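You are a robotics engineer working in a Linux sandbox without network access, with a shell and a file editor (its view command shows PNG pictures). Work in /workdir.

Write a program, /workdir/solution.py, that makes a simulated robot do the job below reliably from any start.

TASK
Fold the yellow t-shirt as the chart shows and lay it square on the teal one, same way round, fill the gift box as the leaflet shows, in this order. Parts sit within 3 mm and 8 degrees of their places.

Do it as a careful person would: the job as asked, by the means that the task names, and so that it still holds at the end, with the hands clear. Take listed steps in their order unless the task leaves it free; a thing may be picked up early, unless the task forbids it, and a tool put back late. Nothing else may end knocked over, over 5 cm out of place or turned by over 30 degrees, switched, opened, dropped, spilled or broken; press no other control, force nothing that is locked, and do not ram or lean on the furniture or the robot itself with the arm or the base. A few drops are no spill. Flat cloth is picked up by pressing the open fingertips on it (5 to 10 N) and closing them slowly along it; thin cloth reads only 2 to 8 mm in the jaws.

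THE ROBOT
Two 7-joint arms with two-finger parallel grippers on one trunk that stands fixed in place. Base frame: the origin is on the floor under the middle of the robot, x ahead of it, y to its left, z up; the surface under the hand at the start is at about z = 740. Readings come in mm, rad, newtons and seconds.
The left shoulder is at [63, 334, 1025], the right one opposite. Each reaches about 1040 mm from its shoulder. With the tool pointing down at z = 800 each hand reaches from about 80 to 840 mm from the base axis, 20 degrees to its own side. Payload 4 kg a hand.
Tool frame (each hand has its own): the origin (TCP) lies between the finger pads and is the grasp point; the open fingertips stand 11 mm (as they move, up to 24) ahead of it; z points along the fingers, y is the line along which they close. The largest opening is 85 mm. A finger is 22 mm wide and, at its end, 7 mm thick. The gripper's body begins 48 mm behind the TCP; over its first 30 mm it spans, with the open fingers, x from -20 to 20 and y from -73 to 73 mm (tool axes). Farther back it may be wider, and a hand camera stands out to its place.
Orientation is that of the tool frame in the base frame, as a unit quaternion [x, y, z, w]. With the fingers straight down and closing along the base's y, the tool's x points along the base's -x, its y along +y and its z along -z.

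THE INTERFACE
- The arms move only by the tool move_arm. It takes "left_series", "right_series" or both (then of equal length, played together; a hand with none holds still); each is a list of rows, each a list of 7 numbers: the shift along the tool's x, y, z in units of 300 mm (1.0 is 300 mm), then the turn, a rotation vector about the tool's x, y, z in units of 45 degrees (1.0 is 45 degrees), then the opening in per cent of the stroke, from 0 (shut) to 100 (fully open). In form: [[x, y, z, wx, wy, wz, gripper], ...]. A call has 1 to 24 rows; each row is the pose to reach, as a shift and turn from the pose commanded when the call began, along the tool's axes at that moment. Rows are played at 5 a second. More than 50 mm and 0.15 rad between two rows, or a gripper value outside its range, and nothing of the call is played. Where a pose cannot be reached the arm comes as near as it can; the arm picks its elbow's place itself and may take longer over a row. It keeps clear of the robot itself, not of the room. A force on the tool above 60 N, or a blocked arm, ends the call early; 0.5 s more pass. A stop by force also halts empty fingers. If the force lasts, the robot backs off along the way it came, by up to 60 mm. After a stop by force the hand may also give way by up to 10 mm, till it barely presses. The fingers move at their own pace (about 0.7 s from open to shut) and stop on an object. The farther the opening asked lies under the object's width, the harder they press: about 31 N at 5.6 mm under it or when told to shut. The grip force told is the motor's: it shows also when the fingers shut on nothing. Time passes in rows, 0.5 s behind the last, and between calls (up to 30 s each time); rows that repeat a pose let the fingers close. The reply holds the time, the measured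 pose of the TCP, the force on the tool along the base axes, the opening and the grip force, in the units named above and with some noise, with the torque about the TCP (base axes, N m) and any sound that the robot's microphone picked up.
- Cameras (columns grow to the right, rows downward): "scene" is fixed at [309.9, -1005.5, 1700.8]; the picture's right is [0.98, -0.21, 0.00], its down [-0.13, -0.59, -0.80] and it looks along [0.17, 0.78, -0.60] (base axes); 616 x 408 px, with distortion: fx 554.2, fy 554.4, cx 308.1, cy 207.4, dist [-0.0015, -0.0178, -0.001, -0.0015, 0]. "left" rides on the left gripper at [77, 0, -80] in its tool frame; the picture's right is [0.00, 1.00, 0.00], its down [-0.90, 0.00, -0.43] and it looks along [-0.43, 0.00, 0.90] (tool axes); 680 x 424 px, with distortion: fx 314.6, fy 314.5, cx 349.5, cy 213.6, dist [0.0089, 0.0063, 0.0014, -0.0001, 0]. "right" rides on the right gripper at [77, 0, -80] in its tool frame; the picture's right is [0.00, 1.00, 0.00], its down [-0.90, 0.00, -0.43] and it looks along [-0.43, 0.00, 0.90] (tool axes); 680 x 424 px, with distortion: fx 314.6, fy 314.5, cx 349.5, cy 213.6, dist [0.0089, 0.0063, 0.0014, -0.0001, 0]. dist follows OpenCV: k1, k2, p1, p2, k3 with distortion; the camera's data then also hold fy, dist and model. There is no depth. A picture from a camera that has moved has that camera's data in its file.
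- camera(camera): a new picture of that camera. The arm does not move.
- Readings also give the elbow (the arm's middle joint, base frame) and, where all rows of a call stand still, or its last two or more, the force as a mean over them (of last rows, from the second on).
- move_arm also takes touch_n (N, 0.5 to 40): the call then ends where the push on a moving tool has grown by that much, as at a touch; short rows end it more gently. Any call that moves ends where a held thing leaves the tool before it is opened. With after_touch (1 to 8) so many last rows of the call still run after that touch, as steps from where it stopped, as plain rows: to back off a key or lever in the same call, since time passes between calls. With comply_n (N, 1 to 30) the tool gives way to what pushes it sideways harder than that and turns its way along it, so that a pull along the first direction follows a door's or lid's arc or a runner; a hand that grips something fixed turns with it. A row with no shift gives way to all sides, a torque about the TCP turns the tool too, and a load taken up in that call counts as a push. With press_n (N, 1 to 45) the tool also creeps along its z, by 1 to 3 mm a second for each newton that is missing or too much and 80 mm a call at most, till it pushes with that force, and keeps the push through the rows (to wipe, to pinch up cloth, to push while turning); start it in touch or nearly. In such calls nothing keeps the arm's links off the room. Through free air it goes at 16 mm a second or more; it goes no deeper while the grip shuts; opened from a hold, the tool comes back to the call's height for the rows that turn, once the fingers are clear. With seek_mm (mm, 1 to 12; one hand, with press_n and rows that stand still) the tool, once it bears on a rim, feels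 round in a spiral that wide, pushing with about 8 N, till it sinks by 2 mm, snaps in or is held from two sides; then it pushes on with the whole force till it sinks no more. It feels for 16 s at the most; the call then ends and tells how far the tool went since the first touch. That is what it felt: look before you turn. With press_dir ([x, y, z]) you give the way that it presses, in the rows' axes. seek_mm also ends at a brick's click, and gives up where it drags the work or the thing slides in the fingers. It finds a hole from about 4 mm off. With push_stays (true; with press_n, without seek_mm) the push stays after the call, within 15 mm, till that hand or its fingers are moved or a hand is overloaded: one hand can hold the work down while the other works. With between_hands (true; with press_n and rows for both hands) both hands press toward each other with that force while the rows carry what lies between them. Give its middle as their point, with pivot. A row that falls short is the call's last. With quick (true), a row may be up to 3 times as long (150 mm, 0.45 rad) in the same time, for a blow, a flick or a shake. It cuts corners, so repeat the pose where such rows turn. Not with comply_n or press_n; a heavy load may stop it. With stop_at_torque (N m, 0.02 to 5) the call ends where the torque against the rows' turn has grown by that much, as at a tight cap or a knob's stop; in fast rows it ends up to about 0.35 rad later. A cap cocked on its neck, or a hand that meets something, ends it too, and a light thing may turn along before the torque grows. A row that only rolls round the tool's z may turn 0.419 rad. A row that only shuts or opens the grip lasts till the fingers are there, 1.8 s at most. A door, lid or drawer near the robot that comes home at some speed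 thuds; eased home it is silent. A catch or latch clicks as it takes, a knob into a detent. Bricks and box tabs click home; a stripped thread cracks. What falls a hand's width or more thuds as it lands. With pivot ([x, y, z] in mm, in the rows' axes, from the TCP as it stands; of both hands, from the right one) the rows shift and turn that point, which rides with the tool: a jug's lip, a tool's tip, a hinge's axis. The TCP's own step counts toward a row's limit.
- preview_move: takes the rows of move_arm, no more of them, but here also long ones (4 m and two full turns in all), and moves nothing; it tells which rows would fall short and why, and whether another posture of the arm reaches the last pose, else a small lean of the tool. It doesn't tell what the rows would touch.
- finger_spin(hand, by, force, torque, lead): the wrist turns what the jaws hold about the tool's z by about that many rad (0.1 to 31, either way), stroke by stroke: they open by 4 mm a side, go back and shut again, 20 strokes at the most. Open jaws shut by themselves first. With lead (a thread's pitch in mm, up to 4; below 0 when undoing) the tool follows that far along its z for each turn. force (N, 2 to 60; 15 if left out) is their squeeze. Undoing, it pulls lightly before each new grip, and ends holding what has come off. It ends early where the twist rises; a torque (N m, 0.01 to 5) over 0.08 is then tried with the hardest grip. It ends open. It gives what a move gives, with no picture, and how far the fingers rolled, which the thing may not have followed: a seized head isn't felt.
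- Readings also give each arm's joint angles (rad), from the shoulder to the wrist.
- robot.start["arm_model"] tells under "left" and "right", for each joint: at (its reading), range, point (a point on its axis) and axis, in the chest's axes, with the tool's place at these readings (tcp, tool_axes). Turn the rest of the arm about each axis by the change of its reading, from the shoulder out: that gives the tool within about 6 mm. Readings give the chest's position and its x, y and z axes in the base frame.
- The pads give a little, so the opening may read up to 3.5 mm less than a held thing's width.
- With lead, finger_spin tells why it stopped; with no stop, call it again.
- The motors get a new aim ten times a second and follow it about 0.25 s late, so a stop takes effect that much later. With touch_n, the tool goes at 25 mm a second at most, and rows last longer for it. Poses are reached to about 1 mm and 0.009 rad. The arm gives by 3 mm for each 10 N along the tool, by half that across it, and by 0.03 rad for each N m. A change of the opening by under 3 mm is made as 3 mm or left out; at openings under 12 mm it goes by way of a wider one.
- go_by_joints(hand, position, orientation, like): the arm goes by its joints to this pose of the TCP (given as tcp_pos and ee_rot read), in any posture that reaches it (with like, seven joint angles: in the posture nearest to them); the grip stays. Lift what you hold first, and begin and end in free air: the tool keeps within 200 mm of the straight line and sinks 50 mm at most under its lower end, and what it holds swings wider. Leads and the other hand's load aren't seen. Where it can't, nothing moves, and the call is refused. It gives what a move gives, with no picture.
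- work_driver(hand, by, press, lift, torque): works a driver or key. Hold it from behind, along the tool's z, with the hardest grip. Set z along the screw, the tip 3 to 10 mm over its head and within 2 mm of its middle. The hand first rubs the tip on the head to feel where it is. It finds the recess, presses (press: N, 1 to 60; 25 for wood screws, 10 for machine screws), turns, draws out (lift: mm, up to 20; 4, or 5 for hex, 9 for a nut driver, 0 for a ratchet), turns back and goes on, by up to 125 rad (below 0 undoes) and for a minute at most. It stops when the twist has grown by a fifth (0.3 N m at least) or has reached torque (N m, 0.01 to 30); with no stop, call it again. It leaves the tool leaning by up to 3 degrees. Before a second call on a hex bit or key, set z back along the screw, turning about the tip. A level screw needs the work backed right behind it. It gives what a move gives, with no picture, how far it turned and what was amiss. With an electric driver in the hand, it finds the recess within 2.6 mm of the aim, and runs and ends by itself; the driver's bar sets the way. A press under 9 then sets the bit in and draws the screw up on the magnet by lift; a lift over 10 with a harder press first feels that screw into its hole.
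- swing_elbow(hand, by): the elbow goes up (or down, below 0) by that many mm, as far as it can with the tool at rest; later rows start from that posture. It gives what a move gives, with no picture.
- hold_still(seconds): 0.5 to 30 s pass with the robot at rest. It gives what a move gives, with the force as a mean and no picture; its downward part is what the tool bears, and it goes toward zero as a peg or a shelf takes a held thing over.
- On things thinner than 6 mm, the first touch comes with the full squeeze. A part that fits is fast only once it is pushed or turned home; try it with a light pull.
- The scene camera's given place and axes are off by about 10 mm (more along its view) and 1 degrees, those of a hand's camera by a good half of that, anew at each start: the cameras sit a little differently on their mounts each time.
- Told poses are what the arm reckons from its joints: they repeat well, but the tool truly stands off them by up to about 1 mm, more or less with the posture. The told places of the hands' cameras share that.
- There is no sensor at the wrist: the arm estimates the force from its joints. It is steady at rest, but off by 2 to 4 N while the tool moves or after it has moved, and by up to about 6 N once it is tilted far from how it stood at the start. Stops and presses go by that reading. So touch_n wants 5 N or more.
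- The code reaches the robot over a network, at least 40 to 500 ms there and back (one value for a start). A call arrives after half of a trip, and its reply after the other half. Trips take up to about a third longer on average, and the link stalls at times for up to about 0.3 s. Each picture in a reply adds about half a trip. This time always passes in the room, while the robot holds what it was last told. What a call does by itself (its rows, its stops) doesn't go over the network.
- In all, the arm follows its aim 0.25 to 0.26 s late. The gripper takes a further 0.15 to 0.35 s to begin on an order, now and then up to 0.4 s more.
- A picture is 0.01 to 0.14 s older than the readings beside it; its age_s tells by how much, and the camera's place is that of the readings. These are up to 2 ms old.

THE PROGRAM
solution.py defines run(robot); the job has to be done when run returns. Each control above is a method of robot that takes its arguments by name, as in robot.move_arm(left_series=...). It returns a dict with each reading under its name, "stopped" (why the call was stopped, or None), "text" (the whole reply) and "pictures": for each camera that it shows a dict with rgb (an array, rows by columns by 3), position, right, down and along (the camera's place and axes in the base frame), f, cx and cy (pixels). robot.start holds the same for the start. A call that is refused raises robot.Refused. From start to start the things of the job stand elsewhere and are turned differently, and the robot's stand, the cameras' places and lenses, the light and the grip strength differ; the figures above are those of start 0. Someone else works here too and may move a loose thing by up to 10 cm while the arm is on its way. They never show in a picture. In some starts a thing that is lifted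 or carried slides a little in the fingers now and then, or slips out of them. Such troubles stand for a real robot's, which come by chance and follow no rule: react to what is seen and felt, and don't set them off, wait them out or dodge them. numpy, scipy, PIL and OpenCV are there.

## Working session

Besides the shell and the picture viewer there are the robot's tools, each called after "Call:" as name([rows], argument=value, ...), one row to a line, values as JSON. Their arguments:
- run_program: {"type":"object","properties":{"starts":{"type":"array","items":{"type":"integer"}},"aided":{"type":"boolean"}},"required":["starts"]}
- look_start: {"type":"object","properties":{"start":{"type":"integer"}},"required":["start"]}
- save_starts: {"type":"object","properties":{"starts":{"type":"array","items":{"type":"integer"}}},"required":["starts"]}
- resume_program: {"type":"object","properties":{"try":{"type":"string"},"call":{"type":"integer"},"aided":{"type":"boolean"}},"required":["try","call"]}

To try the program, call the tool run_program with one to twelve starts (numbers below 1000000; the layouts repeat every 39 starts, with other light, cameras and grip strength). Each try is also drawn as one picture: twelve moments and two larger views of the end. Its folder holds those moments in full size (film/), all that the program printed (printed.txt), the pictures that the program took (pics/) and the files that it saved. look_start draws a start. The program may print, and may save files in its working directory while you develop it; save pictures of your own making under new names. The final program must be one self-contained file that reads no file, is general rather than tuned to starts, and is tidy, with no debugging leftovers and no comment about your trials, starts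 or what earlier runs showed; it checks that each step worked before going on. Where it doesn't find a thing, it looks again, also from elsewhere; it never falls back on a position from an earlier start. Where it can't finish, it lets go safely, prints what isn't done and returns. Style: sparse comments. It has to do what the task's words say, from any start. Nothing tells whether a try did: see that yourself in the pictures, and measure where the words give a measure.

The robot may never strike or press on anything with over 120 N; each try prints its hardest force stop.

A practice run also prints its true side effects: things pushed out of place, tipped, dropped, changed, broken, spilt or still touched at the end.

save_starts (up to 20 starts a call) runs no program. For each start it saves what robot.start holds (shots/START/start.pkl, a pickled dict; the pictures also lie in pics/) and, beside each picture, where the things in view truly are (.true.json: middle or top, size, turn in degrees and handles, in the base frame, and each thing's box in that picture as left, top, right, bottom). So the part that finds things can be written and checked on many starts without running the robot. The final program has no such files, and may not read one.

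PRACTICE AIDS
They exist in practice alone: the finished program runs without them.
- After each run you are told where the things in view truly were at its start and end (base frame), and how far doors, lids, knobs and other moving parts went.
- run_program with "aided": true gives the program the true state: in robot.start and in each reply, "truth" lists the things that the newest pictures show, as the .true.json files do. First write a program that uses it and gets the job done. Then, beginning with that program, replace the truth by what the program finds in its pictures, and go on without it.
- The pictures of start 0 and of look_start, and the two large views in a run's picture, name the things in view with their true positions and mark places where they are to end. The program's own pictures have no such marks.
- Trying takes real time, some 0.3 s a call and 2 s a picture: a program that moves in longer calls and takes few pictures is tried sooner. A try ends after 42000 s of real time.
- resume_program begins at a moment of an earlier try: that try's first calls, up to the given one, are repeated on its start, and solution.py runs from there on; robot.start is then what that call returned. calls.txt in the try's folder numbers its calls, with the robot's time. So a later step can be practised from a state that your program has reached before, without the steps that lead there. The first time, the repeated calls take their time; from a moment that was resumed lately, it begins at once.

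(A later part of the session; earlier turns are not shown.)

```bash
cd /workdir && cat fin/3_*.py fin/4_*.py
```

```text
# The box and its parts

def block(x, y, z, radius=0.0):
    corners = np.array(list(itertools.product((-1, 1), repeat=3)), float)
    if not radius:
        return corners * vec(x, y, z) / 2
    ball = np.array([unit(v) for v in itertools.product((0, 1), repeat=3) if any(v)]) * radius
    return (corners[:, None] * (vec(x, y, z) / 2 - radius + ball)).reshape(-1, 3)


def drum(diameter, low, high):
    return np.array([heading(a) * diameter / 2 + z * UP for z in (low, high) for a in range(0, 360, 15)])


# In a part's own frame the jaws close along y. pocket and yaw are in the box's frame; hold is the fingertips' height.
Part = namedtuple("Part", "name colour size solids label round pocket yaw hold squeeze")
PARTS = (
    Part("glasses case", (122, 14), (125, 50, 38), [block(124, 49, 38, 13)], [], False, (57.7, -106.6), 0, 22, 6),
    Part("strap tin", None, (40, 40, 34), [drum(40, 5, 17)], [], True, (-39.9, -80.8), 0, 21.5, 6),
    Part("mist bottle", (59, 22), (28, 28, 86), [drum(27.5, -43, -13), drum(27.5, 11, 17), drum(19, 17, 43)],
         [drum(27.5, -13, 11)], True, (-39.9, -137.5), 0, 40, 5),
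    Part("wipes box", (214, 15), (24, 42, 60), [block(24, 42, 60)], [], False, (-97.6, -131.5), 0, 36, 2.2),
    Part("sun stick", (-46, 19), (22, 22, 62), [drum(22, -31, -2), drum(22, 23, 31)], [drum(22, -2, 23)], True, (-97.6, -75.9), 90, 38, 5),
)
BOX_SIZE, FLOOR, FOAM, RIM, TEAL_TOP = (262, 332), TABLE + 4, TABLE + 23.2, TABLE + 28, TABLE + 25


def standing(pose):
    return pose.rot.apply(UP)[2] > 0.9


def squat(part):
    return part.size[0] > 2 * part.size[2]


def height(part, rot):
    return abs(rot.apply(part.size)[2])


def part_mask(view, part):
    return view.colour(*part.colour) if part.colour else view.neutral()


def silhouette(view, part, pose):
    """The part's colour as it would cover the picture: a window of the picture and the cover in it."""
    solids = [(pose.p + pose.rot.apply(solid), shade) for group, shade in ((part.solids, 255), (part.label, 0)) for solid in group]
    solids.sort(key=lambda entry: -np.linalg.norm(entry[0].mean(0) - view.eye))
    hulls = [cv2.convexHull(view.project(solid).astype(np.float32))[:, 0] for solid, _ in solids]
    size = np.array(view.grey.shape[::-1])
    low = np.clip(np.vstack(hulls).min(0) - 8, 0, size - 1).astype(int)
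    high = np.clip(np.vstack(hulls).max(0) + 9, low + 1, size).astype(int)
    cover = np.zeros((high - low)[::-1], np.uint8)
    for hull, (_, shade) in zip(hulls, solids):
        inset = hull - 0.6 * np.sign(hull - hull.mean(0))
        cv2.fillConvexPoly(cover, np.rint((inset - low) * 16).astype(np.int32), shade, cv2.LINE_AA, 4)
    return np.s_[low[1]:high[1], low[0]:high[0]], cover / np.float32(255)


def match(view, mask, part, pose):
    """How well the part in this pose explains the mask, from 0 to 1."""
    window, cover = silhouette(view, part, pose)
    shared = float(np.sum(cover * mask[window]))
    return shared / (cover.sum() + mask[window].sum() - shared + 1e-6)


def fit_part(view, mask, part, place, start, steps):
    """The pose place(x) in which the part covers the mask best, and how well."""
    def misfit(x):
        window, cover = silhouette(view, part, place(x))
        return -float(np.sum(cover * (mask[window] - 0.3)))

    simplex = np.vstack([start, start + np.diag(steps)])
    pose = place(minimize(misfit, start, method="Nelder-Mead", options={"initial_simplex": simplex, "xatol": 0.05, "fatol": 0.5}).x)
    return pose, match(view, mask, part, pose)


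def rests(part):
    """The ways in which the part can lie, upright first, each with the part's shape as it shows then."""
    yield Rot.identity(), part
    if not squat(part):
        yield Rot.from_euler("y", 90, degrees=True), part if part.colour else part._replace(solids=[drum(37, -17, 17)])
    if not part.round:
        yield Rot.from_euler("x", 90, degrees=True), part


def label_up(view, part, pose):
    """The lying part's pose, turned end for end if its white label shows in the lower half."""
    axis, top = pose.rot.apply(UP), pose.p + UP * height(part, pose.rot) / 2
    band = np.multiply.outer(np.linspace(3, 11, 9), axis)[:, None] + np.multiply.outer(np.linspace(-7, 7, 15), np.cross(UP, axis))
    upper, lower = (np.percentile(view.sample(view.rgb.min(2), top + k * band), 85) for k in (1, -1))
    return Pose(pose.p, turned(180) * pose.rot) if lower > 1.1 * upper and not part.label else pose


def find_part(view, part, support):
    """The part's pose and the quality of the match. support gives the height of what is under a place, or None."""
    mask, best = part_mask(view, part) * view.clear(), (None, 0)
    joined = morph(mask > 0.5, cv2.MORPH_CLOSE, 2 * int((5500 if part.label else 600) / (view.eye[2] - TABLE)) + 3)
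    for blob in blobs(joined, 25):
        rows, columns = np.nonzero(blob)
        floor = support(view.on_plane([columns.mean(), rows.mean()], TABLE + part.size[2] / 2)[0])
        if floor is None:
            continue
        for k, (rest, shape) in enumerate(rests(part)):
            z = floor + height(part, rest) / 2
            middle = view.on_plane([columns.mean(), rows.mean()], z)[0, :2]

            def place(x):
                return Pose(at(x, z), turned(x[2]) * rest if len(x) > 2 else rest)

            if 0.3 < len(rows) / (silhouette(view, shape, place(middle))[1].sum() + 1) < 4:
                starts = [middle] if part.round and k == 0 else [np.r_[middle, yaw] for yaw in range(0, 360 if part.label else 180, 60)]
                for start in starts:
                    pose, quality = fit_part(view, mask, shape, place, start, (4, 4, 20)[:len(start)])
                    best = max(best, (pose, quality * (0.93 if k else 1)), key=lambda found: found[1])
    return (label_up(view, part, best[0]), best[1]) if best[0] and not standing(best[0]) else best


def seated(view, box, part):
    """Whether the part shows down in its pocket rather than on the foam."""
    def matching(foot):
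        middle = foot + part.size[2] / 2
        shape = part._replace(solids=[np.maximum(solid, (-np.inf, -np.inf, FOAM - middle)) for solid in part.solids])
        return match(view, part_mask(view, part), shape, Pose(box.point(*part.pocket, middle), turned(box.yaw)))

    return matching(FLOOR) > max(matching(FOAM), 0.35)


def rim(middle, size, z, round_, brighter):
    """Points round a rim in the box's frame, each with a second one along the rim and a third on its brighter side."""
    x, y = np.array(size[:2]) / 2 + 0.55
    if round_:
        spots = [(heading(a) * x, a) for a in range(0, 360, 12)]
    else:
        spots = [(heading(a) * out + heading(a + 90) * u, a)
                 for a, out, half in ((0, x, y), (90, y, x), (180, x, y), (270, y, x)) for u in np.arange(4 - half, half - 3, 5)]
    return np.array([(p, p + heading(a + 90), p + brighter * heading(a)) for p, a in spots]) + at(middle, z)


def find_box(view):
    """The box's frame, in which red walls show all round and white foam on the right, or None."""
    red, white = morph(view.colour(*RED) > 0.5, cv2.MORPH_CLOSE, 3), view.neutral()
    near_red = morph(red, cv2.MORPH_DILATE, 3).astype(np.float32)
    walls = rim((0, 0), np.subtract(BOX_SIZE, 6), RIM, False, 1)[:, 0].T
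    foam = rim((0, -106.6), (235, 92), FOAM, False, 1)[:, 0].T

    def likeness(box):
        return view.sample(near_red, box.point(*walls)[None]).mean() + view.sample(white, box.point(*foam)[None]).mean()

    boxes = []
    for blob in blobs(red, 300)[:4]:
        middle, size, angle = cv2.minAreaRect(view.on_plane(np.argwhere(blob)[:, ::-1], RIM)[:, :2].astype(np.float32))
        for quarter, corner in itertools.product(range(4), itertools.product((0, 1, -1), repeat=2)):
            yaw = wrap(angle + 90 * quarter)
            boxes.append(Frame(Frame(middle, yaw).point(*(np.roll(size, quarter) - BOX_SIZE) * corner / 2, 0), yaw))
    box = max(boxes, key=likeness, default=None)
    return box if box and likeness(box) > 1.1 else None


def fit_box(view, box, empty):
    """The box's frame from the edges of the foam and its empty pockets, and how many of their points agree with it."""
    rims = [rim(part.pocket, part.size, FOAM - 2, part.round, 1) for part in empty] + [rim((0, -106.6), (251.5, 108.4), FOAM, False, -1)]
    rims = np.concatenate(rims)
    rims = rims[view.sample(view.clear(), box.point(*rims[:, 0].T)[None])[0] > 0.9].transpose(1, 0, 2)
    if rims.shape[1] < 30:
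        return box, 0
    pivot = rims[0].mean(0) * (1, 1, 0)
    image = cv2.GaussianBlur(np.log(view.grey + 10), (0, 0), 0.7)

    def frame(x):
        yaw = box.yaw + x[2]
        return Frame(box.point(*pivot) + at(x, 0) - turned(yaw).apply(pivot), yaw)

    def seen(x, k=0):
        return view.project(frame(x).point(*rims[k].T))

    x = np.zeros(3)
    across = edge_normals(seen(x), seen(x, 1), seen(x, 2))
    gy, gx = np.gradient(cv2.GaussianBlur(image, (0, 0), 1.3))

    def contrast(x):
        u, v = np.rint(seen(x)).astype(int).clip(0, np.array(image.shape[::-1]) - 1).T
        return np.minimum(gx[v, u] * across[:, 0] + gy[v, u] * across[:, 1], 0.04).sum()

    x = max((vec(dx, dy, 0) for dx in np.arange(-9, 9.1, 1.5) for dy in np.arange(-9, 9.1, 1.5)), key=contrast)
    for reach in (4, 2.5, 2):
        hits, rise = edge_near(image, seen(x), across, reach)

        def misses(x):
            return np.sum((seen(x) - hits) * across, 1) * (rise > 0.025)

        x = least_squares(lambda x: np.r_[misses(x), 0.3 * x[2]], x, loss="cauchy", f_scale=0.7).x
    return frame(x), int(np.sum((rise > 0.025) & (np.abs(misses(x)) < 0.8)))


# The arms

class Arms:
    """Moves the hands in the base frame. A goal is a position, an orientation and an opening; None keeps each."""

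    def __init__(self, robot):
        self.robot, self.state = robot, robot.start
        self.pose = {hand: self.measured(hand) for hand in HANDS}
        self.opening = dict.fromkeys(HANDS, 100)
        self.optics = dict.fromkeys(HANDS, ())

    def measured(self, hand):
        return Pose(np.array(self.state[hand + "_tcp_pos"], float), Rot.from_quat(self.state[hand + "_ee_rot"]))

    def width(self, hand):
        return float(self.state[hand + "_gripper_width"])

    def picture(self, hand):
        return self.robot.camera(camera=hand)["pictures"][hand]

    def look(self, hand):
        return View(self.picture(hand), *self.optics[hand])

    def series(self, paths):
        def row(start, p, rot, opening):
            back = start.rot.inv()
            return np.r_[back.apply(p - start.p) / 300, (back * rot).as_rotvec() / (math.pi / 4), opening].tolist()

        return {hand + "_series": [row(self.pose[hand], *goal) for goal in path] for hand, path in paths.items()}

    def possible(self, paths):
        return "every row is in reach" in self.robot.preview_move(**self.series(paths))["text"]

    def play(self, paths, **options):
        """Plays a list of goals for each hand. True if a touch that was asked for ended them."""
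        for first in range(0, len(next(iter(paths.values()))), 24):
            piece = {hand: path[first:first + 24] for hand, path in paths.items()}
            self.state = self.robot.move_arm(**self.series(piece), **options)
            trouble = self.state["stopped"] or ("out of reach" in self.state["text"] and "a pose was out of reach")
            for hand, path in piece.items():
                self.pose[hand] = self.measured(hand) if trouble or "press_n" in options else Pose(*path[-1][:2])
                self.opening[hand] = path[-1][2]
            if trouble and not options:
                raise Fault(trouble)
            if trouble:
                return True
        return False

    def go(self, goals, step=45, wait=0, **options):
        ends, n = {}, 1
        for hand, goal in goals.items():
            now = (*self.pose[hand], self.opening[hand])
            ends[hand] = [old if new is None else new for old, new in itertools.zip_longest(now, goal)]
            way = Rot.concatenate([now[1]] + [rot for _, rot in between(hand, now, ends[hand], 8)])
            turn = 8 * (way[:-1].inv() * way[1:]).magnitude().max()
            n = max(n, math.ceil(np.linalg.norm(ends[hand][0] - now[0]) / step), math.ceil(turn / 0.14))
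        return self.play({hand: [(*pose, end[2]) for pose in between(hand, self.pose[hand], end, n)] + [end] * wait
                          for hand, end in ends.items()}, **options)

    def move(self, hand, p=None, rot=None, opening=None, **options):
        return self.go({hand: (p, rot, opening)}, **options)

    def shift(self, hands, by, opening=None, **options):
        return self.go({hand: (self.pose[hand].p + by, None, opening) for hand in hands}, **options)

    def grip(self, hands, opening):
        self.play({hand: [(*self.pose[hand], opening)] for hand in hands})

    def rise(self, z):
        """Brings the hands that are lower straight up to z."""
        goals = {hand: eased(hand, at(p, z), rot) for hand, (p, rot) in self.pose.items() if p[2] < z - 1}
        if goals:
            self.go(goals)

    def home(self, hand, p, rot):
        """Goes to the pose by the joints, into the posture with the elbow up."""
        upper, elbow, wrist = planar_joints(hand, p, math.degrees(np.linalg.norm(posture(hand, p, rot)[1])))
        like = [-SIDE[hand] * math.radians(outward(hand, p)), upper, 0, elbow, 0, wrist, 0]
        try:
            self.state = self.robot.go_by_joints(hand=hand, position=p.tolist(), orientation=rot.as_quat().tolist(), like=like)
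        except self.robot.Refused:
            self.move(hand, p, rot)
        self.pose[hand] = self.measured(hand) if self.state["stopped"] else Pose(p, rot)

    def travel(self, goals):
        """Goes through free air, and sets right an arm whose elbow has wandered."""
        try:
            self.go(goals, wait=1)
            astray = [hand for hand in goals if abs(self.state[hand + "_joint angles"][2]) > 0.55]
        except Fault:
            astray = goals
        for hand in astray:
            self.home(hand, *goals[hand][:2])

    def unload(self):
        """Sets down whatever the hands still hold, right under them, and brings them up."""
        for hand in HANDS:
            if self.width(hand) > 0.3 and self.state[hand + "_grasp_force"] > 3:
                p, rot = self.pose[hand]
                self.move(hand, at(p, TABLE + 45), easy(hand, at(p, TABLE + 45), posture(hand, p, rot)[0]), step=5, touch_n=7)
                self.grip([hand], min(self.width(hand) / 0.85 + 25, 100))
        self.rise(TABLE + 175)
```

```bash
cd /workdir && cat -n fin/5_*.py
```

```text
     1	
     2	
     3	# The table
     4	
     5	GRID = np.stack(np.meshgrid(np.arange(150, 950, 5.0), np.arange(-800, 850, 5.0), TABLE, indexing="ij"), -1)[:, :, 0]
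     6	LOOKOUTS = ((560, 0), (520, -130), (560, 150), (460, 0))
     7	NEAR, TRAVEL = TABLE + 140, TABLE + 175
     8	
     9	
    10	def park(hand):
    11	    return vec(380, 540 * SIDE[hand], 1040), down(20 * SIDE[hand])
    12	
    13	
    14	def radius(hand, p):
    15	    return np.linalg.norm((p - shoulder(hand))[..., :2], axis=-1)
    16	
    17	
    18	class Bench:
    19	    """What has been seen of the table: its edges, the box, the loose parts and the room between them."""
    20	
    21	    def __init__(self, arms):
    22	        self.arms, self.box, self.parts, self.middle = arms, None, {}, 0.0
    23	        pictures = {hand: [arms.robot.start["pictures"][hand]] for hand in HANDS}
    24	        for x, go in ((500, arms.home), (560, arms.move)):
    25	            for hand, goal in self.lookouts(x, 0).items():
    26	                go(hand, *goal[:2])
    27	                pictures[hand].append(arms.picture(hand))
    28	        for hand, taken in pictures.items():
    29	            arms.optics[hand] = mount_error(taken), colour_cast(View(taken[-1]))
    30	        self.survey([])
    31	
    32	    def lookouts(self, x, aside):
    33	        return {hand: (*gaze(vec(x, k * max(k * y, 70), 1380), vec(640, y, TABLE)), 100)
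    34	                for hand, k in SIDE.items() for y in [self.middle + aside + 165 * k]}
    35	
    36	    def support(self, p):
    37	        """The height on which a loose part would rest at p, or None where none can be."""
    38	        s, t = self.box.local(p)
    39	        if abs(s) < BOX_SIZE[0] / 2 and abs(t) < BOX_SIZE[1] / 2:
    40	            return FOAM if t < -50 else TEAL_TOP + 18
    41	        return TABLE if p[0] > self.front and s < 200 and t > -520 and p[1] < self.end else None
    42	
    43	    def survey(self, wanted, first=0):
    44	        """Looks from above, and again from elsewhere till the box and the wanted parts are found."""
    45	        self.arms.rise(TRAVEL)
    46	        self.parts, box = {}, None
    47	        for x, aside in np.roll(LOOKOUTS, -first, 0):
    48	            self.arms.travel(self.lookouts(x, aside))
    49	            views = [self.arms.look(hand) for hand in HANDS]
    50	            if not box:
    51	                box = next(filter(None, map(find_box, views[::-1])), None)
    52	                if not box:
    53	                    continue
    54	                self.box = box
    55	                self.map(views)
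    56	            for part in wanted:
    57	                pose, quality = max((find_part(view, part, self.support) for view in views), key=lambda found: found[1])
    58	                if quality > 0.42:
    59	                    self.parts.setdefault(part.name, pose)
    60	            if len(self.parts) == len(wanted):
    61	                break
    62	        if not box:
    63	            raise Fault("the box was not found")
    64	        self.middle = box.origin[1] + 50
    65	
    66	    def map(self, views):
    67	        bare = np.max([view.sample(view.table() * view.clear(), GRID) for view in views], 0) > 0.5
    68	        bare = blobs(morph(bare, cv2.MORPH_OPEN, 5), 0)[0]
    69	        self.front = np.percentile(GRID[bare.argmax(0)[bare.any(0)], 0, 0], 15)
    70	        self.end = np.percentile(GRID[0, -1 - bare[:, ::-1].argmax(1)[bare.any(1)], 1], 70)
    71	        self.room = 5 * cv2.distanceTransform(np.pad(bare, 1).astype(np.uint8), cv2.DIST_L2, 5)[1:-1, 1:-1]
    72	        self.line = float(np.clip(250, self.box.origin[1] + BOX_SIZE[1] / 2 + 197, self.end - 250))
    73	
    74	    def clearance(self, points, part):
    75	        """How far the points are from the box's walls and from the parts other than this one."""
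    76	        things = [self.box.point(*rim((0, 0), BOX_SIZE, RIM, False, 1)[:, 0].T)]
    77	        things += [pose.p + pose.rot.apply(np.vstack(other.solids) * (scale, 1, scale)) for other in PARTS for scale in (1, 0.6, 0.2)
    78	                   for name, pose in self.parts.items() if name == other.name != part.name]
    79	        return cKDTree(np.vstack(things)[:, :2]).query(points[..., :2])[0]
    80	
    81	    def free_spot(self, hand, part, needed, limit=np.inf):
    82	        """A place with this much room, right of the limit if may be, that this hand and the right one reach."""
    83	        room = np.minimum(self.room + max(needed - 110, 0), self.clearance(GRID, part))
    84	        cost = 6 * np.maximum(needed - room, 0) + 2 * np.maximum(GRID[..., 1] - limit, 0) + 0.1 * np.abs(radius("right", GRID) - 450)
    85	        cost += 1e4 * ((np.abs(radius(hand, GRID) - 480) > 200) | (np.abs(radius("right", GRID) - 480) > 200) | (np.minimum(room, self.room) < 40))
    86	        if cost.min() >= 1e4:
    87	            raise Fault("there is no free place for the " + part.name)
    88	        return GRID.reshape(-1, 3)[cost.argmin()]
    89	
    90	
    91	# Handling the parts
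    92	
    93	def grip_height(part, lean):
    94	    """The TCP's height over the foot of a part that it holds. The fingertips come forward as the jaws close."""
    95	    ahead = 24 - 13 * (part.size[1] / 85) ** 2.7
    96	    return part.hold + ahead * math.cos(math.radians(lean)) + 11 * math.sin(math.radians(lean))
    97	
    98	
    99	def least_lean(hand, p, yaw):
   100	    return next((lean for lean in range(0, 40, 3) if all(reaches(hand, at(p, z), down(yaw, lean)) for z in (TABLE + 45, NEAR))), 0)
   101	
   102	
   103	def grip_yaw(bench, hand, part, pose):
   104	    out = outward(hand, pose.p)
   105	    if not (standing(pose) and part.round):
   106	        return out + wrap(bearing(pose.rot.apply(vec(1, 0, 0) if standing(pose) or squat(part) else UP)) - out, 180)
   107	
   108	    def freedom(yaw):
   109	        fingers = pose.p + np.outer([-35, -15, 15, 35] + np.repeat([-0.5, 0.5], 2) * part.size[1], heading(yaw + 90))
   110	        return min(bench.clearance(fingers, part).min(), 35) - 0.02 * abs(yaw - out)
   111	
   112	    return max(out + np.arange(-90, 91, 15), key=freedom)
   113	
   114	
   115	def finger_room(bench, hand, part):
   116	    """The part's width between the jaws, and the room for a finger on its tighter side."""
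   117	    pose = bench.parts[part.name]
   118	    across = heading(grip_yaw(bench, hand, part, pose) + 90)
   119	    width = part.size[0] if part.round else np.abs(pose.rot.inv().apply(across)) @ part.size
   120	    return width, bench.clearance(pose.p + np.outer((-0.5, 0.5), width * across), part).min()
   121	
   122	
   123	def hover(arms, hand, p, rot, z, opening=None):
   124	    """Goes over p at the height z, or as high as the arm reaches there."""
   125	    z = next((h for h in np.arange(z, TABLE + 105, -5) if reaches(hand, at(p, h), rot)), z)
   126	    arms.move(hand, at(p, z), rot, opening, wait=1)
   127	
   128	
   129	def lower(arms, hand, p, step, force=7):
   130	    """True if the hand met something on its way to p."""
   131	    return arms.move(hand, p, step=step, touch_n=force)
   132	
   133	
   134	def inspect(bench, hand, part, lean=0):
   135	    """Looks at the part from straight above. Returns its pose and the lean in which the hand reaches it."""
   136	    arms, pose = bench.arms, bench.parts[part.name]
   137	    for _ in range(4):
   138	        yaw, expected = grip_yaw(bench, hand, part, pose), pose.p
   139	        lean = max(lean, least_lean(hand, expected, yaw))
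   140	        hover(arms, hand, expected, down(yaw, lean), NEAR + (bench.support(expected) or TABLE) - TABLE, 100)
   141	        pose, quality = find_part(arms.look(hand), part, lambda p: bench.support(p) if np.linalg.norm(p - expected) < 170 else None)
   142	        if quality < 0.5:
   143	            break
   144	        bench.parts[part.name] = pose
   145	        if np.linalg.norm(pose.p - expected) < 12:
   146	            return pose, lean
   147	    raise Fault("the %s is not where it was seen" % part.name)
   148	
   149	
   150	def holding(arms, hand, width):
   151	    return -4 < arms.width(hand) - width < 3 and arms.state[hand + "_grasp_force"] > 2
   152	
   153	
   154	def clamp(arms, hand, part, width):
   155	    """Shuts the jaws on the part gently, and a little tighter if they hardly press."""
   156	    arms.grip([hand], (width - part.squeeze) / 0.85)
   157	    if arms.state[hand + "_grasp_force"] < 5:
   158	        arms.grip([hand], (width + 4) / 0.85)
   159	        arms.grip([hand], (width - part.squeeze - 1) / 0.85)
   160	
   161	
   162	def grasp(bench, hand, part, p, rot):
   163	    """Comes down to p with the jaws round the part, shuts them and lifts. False if the part is not in them."""
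   164	    arms, (width, room) = bench.arms, finger_room(bench, hand, part)
   165	    opening = (width + 2 * np.clip(room - 11, 4, 12)) / 0.85
   166	    arms.move(hand, p + UP * (part.size[2] - part.hold + 22), rot, opening)
   167	    if not lower(arms, hand, p, 5):
   168	        clamp(arms, hand, part, width)
   169	    held = holding(arms, hand, width)
   170	    if not held:
   171	        arms.grip([hand], opening)
   172	    hover(arms, hand, arms.pose[hand].p, rot, TRAVEL)
   173	    return held
   174	
   175	
   176	def let_go(arms, hand, part, by):
   177	    arms.grip([hand], (arms.width(hand) + by) / 0.85)
   178	    p, rot = arms.pose[hand]
   179	    arms.move(hand, p - rot.apply(UP) * (part.size[2] - part.hold + 12), step=15)
   180	    hover(arms, hand, arms.pose[hand].p, rot, NEAR)
   181	
   182	
   183	def put(arms, hand, part, p, rot):
   184	    """Carries the part over p, lowers the TCP to p and lets go."""
   185	    hover(arms, hand, p, rot, TRAVEL)
   186	    arms.move(hand, p + 22 * UP, step=30)
   187	    lower(arms, hand, p + 0.3 * UP, 3)
   188	    let_go(arms, hand, part, 18)
   189	
   190	
   191	def stand_up(bench, hand, part):
   192	    """Lays a fallen part in a free place, crosswise to the arm, and tips it upright there."""
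   193	    arms, pose = bench.arms, bench.parts[part.name]
   194	    foot = bearing(-pose.rot.apply(UP))
   195	    level = max(height(part, pose.rot) / 2 + 12, 27)
   196	    yaw, spot = grip_yaw(bench, hand, part, pose), bench.free_spot(hand, part, 170)
   197	    if not grasp(bench, hand, part, pose.p + UP * (level - height(part, pose.rot) / 2), down(yaw)):
   198	        return
   199	    across = outward(hand, spot) - 90 * SIDE[hand]
   200	    put(arms, hand, part, at(spot, TABLE + level), down(outward(hand, spot) + wrap(across + yaw - foot - outward(hand, spot))))
   201	    bench.parts[part.name] = Pose(at(spot, pose.p[2]), turned(across - foot) * pose.rot)
   202	    pose = inspect(bench, hand, part)[0]
   203	    if standing(pose):
   204	        return
   205	    foot = across + wrap(bearing(pose.rot.apply(UP)) - across, 180)
   206	    above = min(part.hold + 20, part.size[2] + 2)
   207	    p = at(pose.p + heading(foot) * (part.size[2] / 2 - above), max(pose.p[2] + 10, TABLE + 25))
   208	    hover(arms, hand, p, down(foot, 55), NEAR)
   209	    if grasp(bench, hand, part, p, down(foot, 55)):
   210	        put(arms, hand, part, at(pose.p, TABLE + above), down(foot, -35))
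   211	        bench.parts[part.name] = Pose(at(pose.p, TABLE + part.size[2] / 2), turned(foot))
   212	
   213	
   214	def lay_flat(bench, hand, part):
   215	    """Takes a part that stands on its narrow side to a free place, and sets it down there leaning past its balance."""
   216	    pose, spot = bench.parts[part.name], bench.free_spot(hand, part, 170)
   217	    out = outward(hand, spot)
   218	    if grasp(bench, hand, part, pose.p + 24 * UP, down(grip_yaw(bench, hand, part, pose))):
   219	        put(bench.arms, hand, part, spot + 42 * UP, down(out, 48, out - 90 * SIDE[hand]))
   220	        bench.parts[part.name] = Pose(spot + UP * part.size[2] / 2, turned(out))
   221	
   222	
   223	def drag(bench, hand, part, lean):
   224	    """Draws a low part by its top toward its freer side."""
   225	    arms, pose = bench.arms, bench.parts[part.name]
   226	    yaw, top = grip_yaw(bench, hand, part, pose), pose.p + UP * height(part, pose.rot) / 2
   227	
   228	    def room(way):
   229	        return bench.clearance(pose.p + np.outer((20, 45, 70), way), part).min() if bench.support(pose.p + 90 * way) else -1
   230	
   231	    arms.move(hand, *tips(top + 15 * UP, down(yaw, lean)), 0, wait=3)
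   232	    lower(arms, hand, arms.pose[hand].p - 19 * UP, 3)
   233	    arms.shift([hand], 40 * max(heading(yaw + 90), heading(yaw - 90), key=room), step=5, press_n=7)
   234	    hover(arms, hand, *arms.pose[hand], NEAR)
   235	
   236	
   237	def take(bench, hand, part, lean=0):
   238	    """Grips the part upright and lifts it. Returns the lean of the grip."""
   239	    bench.arms.travel({other: park(other) for other in HANDS if other != hand})
   240	    for attempt in range(5):
   241	        pose, lean = inspect(bench, hand, part, lean)
   242	        p = pose.p + UP * (grip_height(part, lean) - part.size[2] / 2)
   243	        if attempt < 2 and height(part, pose.rot) < 55 and finger_room(bench, hand, part)[1] < 13:
   244	            drag(bench, hand, part, lean)
   245	        elif not standing(pose):
   246	            (lay_flat if squat(part) else stand_up)(bench, hand, part)
   247	        elif grasp(bench, hand, part, p, down(grip_yaw(bench, hand, part, pose), lean)):
   248	            return lean
   249	    raise Fault("the %s could not be gripped" % part.name)
   250	
   251	
   252	def set_aside(bench, hand, part, lean):
   253	    spot = bench.free_spot(hand, part, 55 + max(part.size[:2]) / 2, bench.line - 330)
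   254	    put(bench.arms, hand, part, spot + grip_height(part, lean) * UP, down((outward(hand, spot) + outward("right", spot)) / 2, lean))
   255	
   256	
   257	def clear_table(bench):
   258	    """Moves the loose parts out of the room that the shirt needs."""
   259	    faults = 0
   260	    for _ in range(14):
   261	        bench.survey(PARTS, faults)
   262	        edges = {part.name: bench.parts[part.name].p[1] + max(part.size[:2]) / 2 for part in PARTS if part.name in bench.parts}
   263	        part = max(PARTS, key=lambda part: edges.get(part.name, -np.inf))
   264	        if edges.get(part.name, -np.inf) < bench.line - 285:
   265	            return
   266	        hand = "right" if radius("right", bench.parts[part.name].p) < 680 else "left"
   267	        try:
   268	            set_aside(bench, hand, part, take(bench, hand, part))
   269	        except Fault as fault:
   270	            faults += 1
   271	            print("While clearing the table:", fault)
   272	            bench.arms.unload()
   273	            if faults == 3:
   274	                break
   275	    raise Fault("the table could not be cleared")
   276	
   277	
   278	def sight_box(bench, part, empty, lean):
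   279	    """Measures the box from beside the pocket and from over it, with the part in the right hand. True if it was seen."""
   280	    arms, fits = bench.arms, []
   281	    for aside, z in (((-50, -70), TRAVEL), ((0, 0), RIM + 40 + grip_height(part, lean))):
   282	        p = bench.box.point(*np.add(part.pocket, aside), 0)
   283	        hover(arms, "right", p, down(bench.box.yaw + part.yaw, lean), TRAVEL)
   284	        hover(arms, "right", p, down(bench.box.yaw + part.yaw, lean), z)
   285	        fits.append(fit_box(arms.look("right"), bench.box, empty))
   286	        best, agreeing = max(fits, key=lambda fit: fit[1])
   287	        if agreeing > 55:
   288	            alike = [box.origin for box, count in fits if count > 55 and np.linalg.norm(box.origin - best.origin) < 2.5]
   289	            bench.box = Frame(np.mean(alike, 0), best.yaw)
   290	    return agreeing > 55
   291	
   292	
   293	def seat(bench, part, lean):
   294	    """Lets the part down into its pocket, feeling for it if need be. True if it is in."""
   295	    arms, hand = bench.arms, "right"
   296	    home = bench.box.point(*part.pocket, FLOOR + 0.5 + grip_height(part, lean))
   297	    arms.move(hand, home + 34 * UP, down(bench.box.yaw + part.yaw, lean), step=15, wait=1)
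   298	    for force in (7, 11, 11):
   299	        if not lower(arms, hand, home, 2.5, force) or arms.pose[hand].p[2] < home[2] + 5:
   300	            break
   301	    if not holding(arms, hand, part.size[1]):
   302	        arms.grip([hand], (part.size[1] + 8) / 0.85)
   303	        lower(arms, hand, home, 2.5)
   304	        clamp(arms, hand, part, part.size[1])
   305	    elif arms.pose[hand].p[2] > home[2] + 7:
   306	        p, rot = arms.pose[hand]
   307	        arms.play({hand: [(p, rot, arms.opening[hand])] * 3}, press_n=8, seek_mm=6, press_dir=rot.inv().apply(-UP).tolist())
   308	    return arms.pose[hand].p[2] < home[2] + 7 and holding(arms, hand, part.size[1])
   309	
   310	
   311	def insert(bench, part, empty):
   312	    arms, hand = bench.arms, "right"
   313	    if part.name not in bench.parts:
   314	        raise Fault("the %s was not found" % part.name)
   315	    if radius(hand, bench.parts[part.name].p) > 700:
   316	        set_aside(bench, "left", part, take(bench, "left", part))
   317	        return False
   318	    lean = take(bench, hand, part, least_lean(hand, bench.box.point(*part.pocket, 0), bench.box.yaw + part.yaw))
   319	    if not (sight_box(bench, part, empty, lean) and seat(bench, part, lean)):
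   320	        hover(arms, hand, *arms.pose[hand], TRAVEL)
   321	        if holding(arms, hand, part.size[1]):
   322	            set_aside(bench, hand, part, lean)
   323	        raise Fault("the %s did not go into its pocket" % part.name)
   324	    let_go(arms, hand, part, 8)
   325	    return part.colour is None or seated(arms.look(hand), bench.box, part)
   326	
   327	
   328	def fill_box(bench, remaining):
   329	    """Puts the parts in their pockets in the leaflet's order, and takes them off the list as they go in."""
   330	    for part in list(remaining):
   331	        for attempt in range(6):
   332	            try:
   333	                bench.survey(remaining, attempt)
   334	                if insert(bench, part, remaining):
   335	                    remaining.remove(part)
   336	                    break
   337	            except Fault as fault:
   338	                print("While filling the box:", fault)
   339	                bench.arms.unload()
   340	        else:
   341	            return
```

```bash
cd /workdir && cat fin/6_*.py fin/7_*.py
```

```text
# Seeing the shirt. In its own frame s runs from the collar to the hem, with the origin half way.

HALF_LENGTH, HALF_WIDTH = 220, 155
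CUFFS = (56, 14), (97, 28)  # width and depth that show of a gathered sleeve and of a flat one


class Outline(Frame):
    """The yellow shirt's silhouette in a frame on the table."""
    SPAN = 400

    def __init__(self, view, origin, yaw, z=TABLE + 4):
        super().__init__(origin, yaw)
        self.view = view
        self.grid = self.point(*np.mgrid[-self.SPAN:self.SPAN, -self.SPAN:self.SPAN], z)
        self.yellow = view.sample(view.colour(*YELLOW), self.grid) > 0.7
        contours = cv2.findContours(morph(self.yellow, cv2.MORPH_OPEN, 5), cv2.RETR_EXTERNAL, cv2.CHAIN_APPROX_NONE)[0]
        contour = max(contours, key=cv2.contourArea, default=None)
        if contour is None or cv2.contourArea(contour) < 12000:
            raise Fault("the yellow shirt was not found")
        self.mask = cv2.drawContours(np.zeros(self.yellow.shape, np.uint8), [contour], -1, 1, -1)
        self.edge = contour[:, 0, ::-1].astype(float) - self.SPAN
        self.middle = self.point(*(np.argwhere(self.mask).mean(0) - self.SPAN), TABLE)

    def covers(self, points):
        s, t = np.moveaxis(np.rint(points).astype(int).clip(-self.SPAN, self.SPAN - 1) + self.SPAN, -1, 0)
        return self.mask[s, t]

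    def border(self, axis, sign, low, high):
        """The outermost points along one axis, for each millimetre of the other one from low to high."""
        edge = self.edge[(self.edge[:, 1 - axis] >= low) & (self.edge[:, 1 - axis] <= high)]
        if not len(edge):
            raise Fault("the shirt does not lie as expected")
        places = np.unique(edge[:, 1 - axis])
        return places, np.array([sign * (sign * edge[edge[:, 1 - axis] == place, axis]).max() for place in places])

    def side(self, sign, s, half=12):
        return float(np.median(self.border(1, sign, s - half, s + half)[1]))

    def end(self, sign, t=0, half=50):
        return float(np.median(self.border(0, sign, t - half, t + half)[1]))

    def print_area(self):
        """How much of the dark print shows, in square millimetres."""
        return int(morph(morph(self.mask, cv2.MORPH_ERODE, 9) & ~self.yellow, cv2.MORPH_OPEN, 5).sum())

    def change(self, view, p):
        """The share of the place round p that looks different in a later view."""
        near = p + np.stack(np.mgrid[-34:35:2, -34:35:2, 2:3], -1)[:, :, 0]
        cloth, bare = (view.sample(image, near) > 0.5 for image in (view.colour(*YELLOW), view.table()))
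        return float(np.where(self.covers(self.local(near)), bare & ~cloth, cloth).mean())

    def flat(self):
        """Whether the shirt, seen in its own frame, is spread out from hem to collar with both sleeves out."""
        return (self.mask.sum() > 128000 and self.edge[:, 0].min() < 22 - HALF_LENGTH
                and all(k * self.side(k, -120, 30) > HALF_WIDTH + 20 for k in (1, -1)))

    def cuffs(self, width, depth):
        """For places on the outline: how unlike the square end of a sleeve each is, where it is and its inward bearing."""
        a, d = np.mgrid[-width / 2 - 10:width / 2 + 11:2, -10:depth + 1:2]
        inside, beside = (np.abs(a) < width / 2 - 3) & (d > 1), (np.abs(a) > width / 2 + 3) & (d > 1)
        corners = inside & (np.abs(a) > width / 2 - 10) & (d < 9)
        edge, found = uniform_filter1d(self.edge, 13, 0, mode="wrap"), []
        for p, chord in list(zip(edge, np.roll(edge, -14, 0) - np.roll(edge, 14, 0)))[::2]:
            inward = bearing(chord) + 90
            cloth = self.covers(p + a[..., None] * heading(inward - 90)[:2] + d[..., None] * heading(inward)[:2])
            misfit = 2 - cloth[inside].mean() - cloth[corners].mean() + cloth[beside].mean() + cloth[d < -1].mean()
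            found.append((misfit, self.point(*p, TABLE), self.yaw + inward))
        return found

    def body(self):
        """The outline in the shirt's own frame if its hem lies spread out on the far side, else None."""
        d, t = np.mgrid[-18:130:4, -200:201:4]

        def fit(yaw):
            frame = Frame((0, 0), yaw)
            s, across = frame.local(np.c_[self.edge, 0 * self.edge[:, 0]]).T
            sides = across[np.abs(s - s.max() + 75) < 50]
            frame = Frame(frame.point(s.max() - 3 - HALF_LENGTH, (sides.min() + sides.max()) / 2, 0), yaw)
            cloth = self.covers(frame.point(HALF_LENGTH - d, t, 0)[..., :2])
            return np.mean(cloth != ((d > 0) & (np.abs(t) < HALF_WIDTH))), frame

        misfit, frame = min(map(fit, range(-40, 41, 2)), key=lambda found: found[0])
        if misfit < 0.07:
            return Outline(self.view, self.point(*frame.origin), self.yaw + frame.yaw).squared().squared()
        return None

    def squared(self):
        hem = self.end(1, half=80)
        axis = np.mean([np.polyfit(*self.border(1, k, hem - 220, hem - 40), 1) for k in (1, -1)], 0)
        origin = self.point(hem - HALF_LENGTH, np.polyval(axis, hem - HALF_LENGTH), 0)
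        return Outline(self.view, origin, wrap(self.yaw + math.degrees(math.atan(axis[0]))))


# Handling cloth

CLOTH = TABLE + 2.5
Grip = namedtuple("Grip", "p rot slide")
Plan = namedtuple("Plan", "cost grip path")


def overlook(bench, target, z=1370, yaw=0, level=TABLE + 4):
    """The shirt's outline as the left hand sees it from this height."""
    eye = vec(np.clip(target[0] - 20, 400, 560 + 0.6 * (1370 - z)), np.clip(target[1], 60, 560), z)
    aside = vec(bench.front + 220, min(eye[1], bench.line) - 400, 1040), down(40)
    bench.arms.travel({"left": (*gaze(eye, at(target, TABLE)), 100), "right": (*aside, 100)})
    return Outline(bench.arms.look("left"), target, yaw, level)


def stances(hand, points, closing):
    """Orientations with a level closing line in which the hand reaches the points, each with a cost."""
    out = outward(hand, np.mean(points, 0))
    for skew in range(-165, 181, 15):
        yaw = closing + 90 + skew
        if abs(wrap(yaw - out)) <= 115:
            leans = [lean for lean in range(-24, 65, 4) if all(reaches(hand, *tips(p, down(yaw, lean))) for p in points)]
            for lean in leans:
                if (lean - min(leans, key=abs)) % 12 == 0:
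                    yield abs(wrap(skew, 180)) + 0.4 * abs(lean) + 2 * max(lean - 48, 0) + 0.1 * abs(wrap(yaw - out)), down(yaw, lean)


def choose(arms, options):
    """The cheapest plans, one for each hand, that are in reach and keep the arms apart."""
    def way(hand, plan):
        p, rot, _ = plan.grip
        return between(hand, arms.pose[hand], tips(p + 45 * UP, rot), 8) + [tips(p, rot)] + plan.path[1::2]

    ranked = {hand: [(plan, way(hand, plan)) for plan in sorted(plans, key=lambda plan: plan.cost)[:24]] for hand, plans in options.items()}
    previews = 0
    for chosen in sorted(itertools.product(*ranked.values()), key=lambda chosen: sum(plan.cost for plan, _ in chosen)):
        plans, ways = (dict(zip(options, column)) for column in zip(*chosen))
        if all(gap(*poses) > 35 for poses in zip(*(ways.get(hand, itertools.repeat(arms.pose[hand])) for hand in HANDS))):
            if arms.possible({hand: [(*pose, 40) for pose in poses] for hand, poses in ways.items()}):
                return plans
            previews += 1
            if previews == 25:
                break
    raise Fault("the shirt cannot be reached where it lies")


def closing_line(rot, inward):
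    line = unit(at(rot.apply([0, 1, 0]), 0))
    return line if line @ inward > 0 else -line


def corner_grip(shirt, k, rot, z=CLOTH):
    """A grip on a far corner, with the outer finger just off the cloth."""
    side = shirt.side(k, shirt.end(1) - 30)
    tip = shirt.point(shirt.end(1, side - 25 * k, 12), side, z)
    back, across = -shirt.along, -k * shirt.left
    line = closing_line(rot, back + across)
    return Grip(tip + sum(max(28 * line @ way, 14 - 5 * line @ way) * way for way in (back, across)) - 15 * line, rot, 15 * line)


def fingertips(arms, hand):
    p, rot = arms.pose[hand]
    return p - tips(np.zeros(3), rot)[0]


def has_cloth(arms, hand):
    return arms.opening[hand] == 0 and arms.width(hand) > 0.7


def check_hold(arms, hands, fault=Fault):
    if not all(has_cloth(arms, hand) for hand in hands):
        raise fault("the shirt is not in the fingers")


def weak(arms, hands, force):
    return [hand for hand in hands if arms.state[hand + "_grasp_force"] < force]


def squeeze(arms, hands):
    if weak(arms, hands, 12):
        arms.play({hand: [(*arms.pose[hand], opening) for opening in (4, 0)] for hand in weak(arms, hands, 12)})


def nip(arms, grips, opening):
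    """Sets the open fingertips on the cloth, and shuts them while the hands slide."""
    arms.go({hand: tips(grip.p, grip.rot) for hand, grip in grips.items()}, step=20)
    if any(grip.slide.any() for grip in grips.values()):
        arms.play({hand: [(*tips(grip.p + grip.slide * k / 3, grip.rot), opening * max(2 - k, 0) / 3) for k in range(4)]
                   for hand, grip in grips.items()})
    else:
        arms.grip(grips, 0)
    arms.shift(grips, 6 * UP)
    squeeze(arms, grips)


def pinch(arms, shirt, plans, opening=40, force=9):
    """Takes the planned grips. A hand that gets no hold of this force takes its grip again a little deeper."""
    grips = {hand: plan.grip for hand, plan in plans.items()}
    arms.go({hand: (*tips(grip.p + 45 * UP, grip.rot), opening) for hand, grip in grips.items()})
    if max(shirt.change(arms.look(hand), grip.p) for hand, grip in grips.items()) > 0.3:
        raise Missed("the shirt is not where it was seen")
    nip(arms, grips, opening)
    again = {hand: grip._replace(p=grip.p + 4 * unit(shirt.middle - grip.p) - UP) for hand, grip in grips.items()
             if weak(arms, [hand], force) or not has_cloth(arms, hand)}
    if again:
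        arms.grip(again, opening)
        arms.go({hand: tips(grip.p + 25 * UP, grip.rot) for hand, grip in again.items()})
        nip(arms, again, opening)
    check_hold(arms, grips, Missed)


def splayed(hand, rot, angle):
    """Leans the wrist away from the other hand."""
    return Rot.from_euler("x", -angle * SIDE[hand], degrees=True) * rot


def carrying(x, y, z, half, yaws):
    """Poses with the fingertips at x and z, either side of y."""
    places = {hand: vec(x, y + SIDE[hand] * half, z) for hand in yaws}
    rots = {hand: splayed(hand, easy(hand, p + 24 * UP, yaws[hand]), 6) for hand, p in places.items()}
    return {hand: (p - rots[hand].apply(24 * UP), rots[hand]) for hand, p in places.items()}


def carry(arms, goals, **options):
    arms.go(goals, **options)
    check_hold(arms, [hand for hand in goals if arms.opening[hand] == 0])


def leave(arms, hands, sweep, opening=40):
    """Lets go and sweeps the open fingers over the edge, which lays it flat."""
    arms.grip(hands, opening)
    arms.go({hand: eased(hand, arms.pose[hand].p + sweep, arms.pose[hand].rot) for hand in hands}, step=20)
    arms.rise(max(arms.pose[hand].p[2] for hand in hands) + 70)


def put_down(bench):
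    """Frees both hands. What they hold in the air, one of them draws out over the table first."""
    arms = bench.arms
    hand, other = sorted(HANDS, key=lambda hand: not has_cloth(arms, hand))
    aloft = has_cloth(arms, hand) and arms.pose[hand].p[2] > TABLE + 110
    arms.grip([other] if aloft else HANDS, 45)
    arms.rise(TRAVEL)
    if aloft:
        arms.travel({other: park(other)})
        for x, z in ((380, 1200), (170, TABLE + 50)):
            p = vec(bench.front + x, bench.line - 70, z)
            arms.move(hand, p, easy(hand, p, outward(hand, p)))
        leave(arms, [hand], np.zeros(3))


# Spreading the shirt out

HANG, VIEWS = vec(590, 300, 1120), (55, 82, 110)


def side_view(angle):
    """A level view of the hanging shirt's lower end. The hand lies on its side, which keeps the arm high."""
    rot = down(angle - 100, 52, angle - 10)
    return HANG - 230 * heading(angle) + 30 * UP - rot.apply(CAMERA_AT), rot


def hang_up(arms, shirt, p, inward):
    p = at(p + 6 * heading(inward), CLOTH)
    plans = choose(arms, {"left": [Plan(cost, Grip(p, rot, np.zeros(3)), []) for cost, rot in stances("left", [p], inward + 90)]})
    pinch(arms, shirt, plans)
    yaw = posture("left", *arms.pose["left"])[0]
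    carry(arms, {"left": (at(p, 1000), easy("left", at(p, 1000), yaw))})
    carry(arms, {"left": (HANG + vec(-35, 0, 430), down(-10, 75, 0)), "right": side_view(VIEWS[0])}, wait=12)


def lowest_tip(arms):
    """Of the tips that hang lowest, the one on the right hand's side, carved out of three silhouettes; or None."""
    cells = HANG + np.stack(np.mgrid[-90:91:3, -90:91:3, -90:120:3], -1).reshape(61, -1, 3)
    cloth = np.ones(cells.shape[:2], bool)
    for angle in VIEWS:
        arms.move("right", *side_view(angle), wait=1)
        view = arms.look("right")
        silhouettes = blobs(morph(view.colour(*YELLOW) > 0.5, cv2.MORPH_CLOSE, 5), 400)
        cloth &= view.sample(np.sum(silhouettes + [0 * view.grey], 0, np.float32), cells) > 0.5
        if cloth.sum() < 30:
            return None
    rank = cells[cloth] @ vec(0, 0.4, 1)
    return cells[cloth][rank < np.sort(rank)[3] + 9].mean(0)


def catch_tip(arms):
    for _ in range(5):
        tip = lowest_tip(arms)
        if tip is None:
            if arms.pose["left"].p[2] < HANG[2] + 280:
                break
            carry(arms, {"left": (arms.pose["left"].p - 90 * UP,)}, wait=6)
            continue
        before = tip - vec(0, 110, -15)
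        arms.move("right", before, down(90, 80), 55)
        arms.move("right", tip + vec(0, 12, 6), step=35, wait=1)
        arms.grip(["right"], 0)
        if has_cloth(arms, "right"):
            return squeeze(arms, HANDS)
        arms.move("right", before, opening=100)
        arms.move("right", *side_view(VIEWS[-1]))
    raise Fault("the lower end of the hanging shirt could not be caught")


def lay_by_tips(bench):
    """Draws the shirt out over the table between the hands. Returns a point beyond the right one's tip."""
    arms, yaws = bench.arms, {"left": -90, "right": 90}
    half = float(np.clip(np.linalg.norm(fingertips(arms, "left") - fingertips(arms, "right")) / 2 + 3, 135, 200))
    carry(arms, {"left": (vec(600, bench.line + 0.75 * half, 1130 + 0.85 * half), down(-90, 30, -20)),
                 "right": (vec(600, bench.line - 0.75 * half, 1130), down(90, 45, 70))})
    for x, z, wait in ((520, 1076, 2), (490, 996, 0), (220, 806, 0), (120, 766, 0)):
        carry(arms, carrying(bench.front + x, bench.line, z, half, yaws), step=40, wait=wait)
    leave(arms, HANDS, np.zeros(3), 50)
    return vec(bench.front + x - 30, bench.line - half - 70, TABLE)


def lay_by_hem(bench, body):
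    arms = bench.arms
    plans = choose(arms, {hand: [Plan(cost, corner_grip(body, k, rot), [])
                                 for cost, rot in stances(hand, [corner_grip(body, k, down(0)).p], body.yaw + 30 * k)]
                          for hand, k in SIDE.items()})
    pinch(arms, body, plans)
    half = np.linalg.norm(fingertips(arms, "left") - fingertips(arms, "right")) / 2 + 1
    yaws = {hand: posture(hand, *arms.pose[hand])[0] - body.yaw for hand in HANDS}
    for x, z, wait in ((290, 980, 0), (35, 1185, 4), (np.clip(725 - bench.front, 450, 500), 762, 0)):
        carry(arms, carrying(bench.front + x, bench.line, z, half, yaws), step=40, wait=wait)
    leave(arms, HANDS, vec(35, 0, -8))
```

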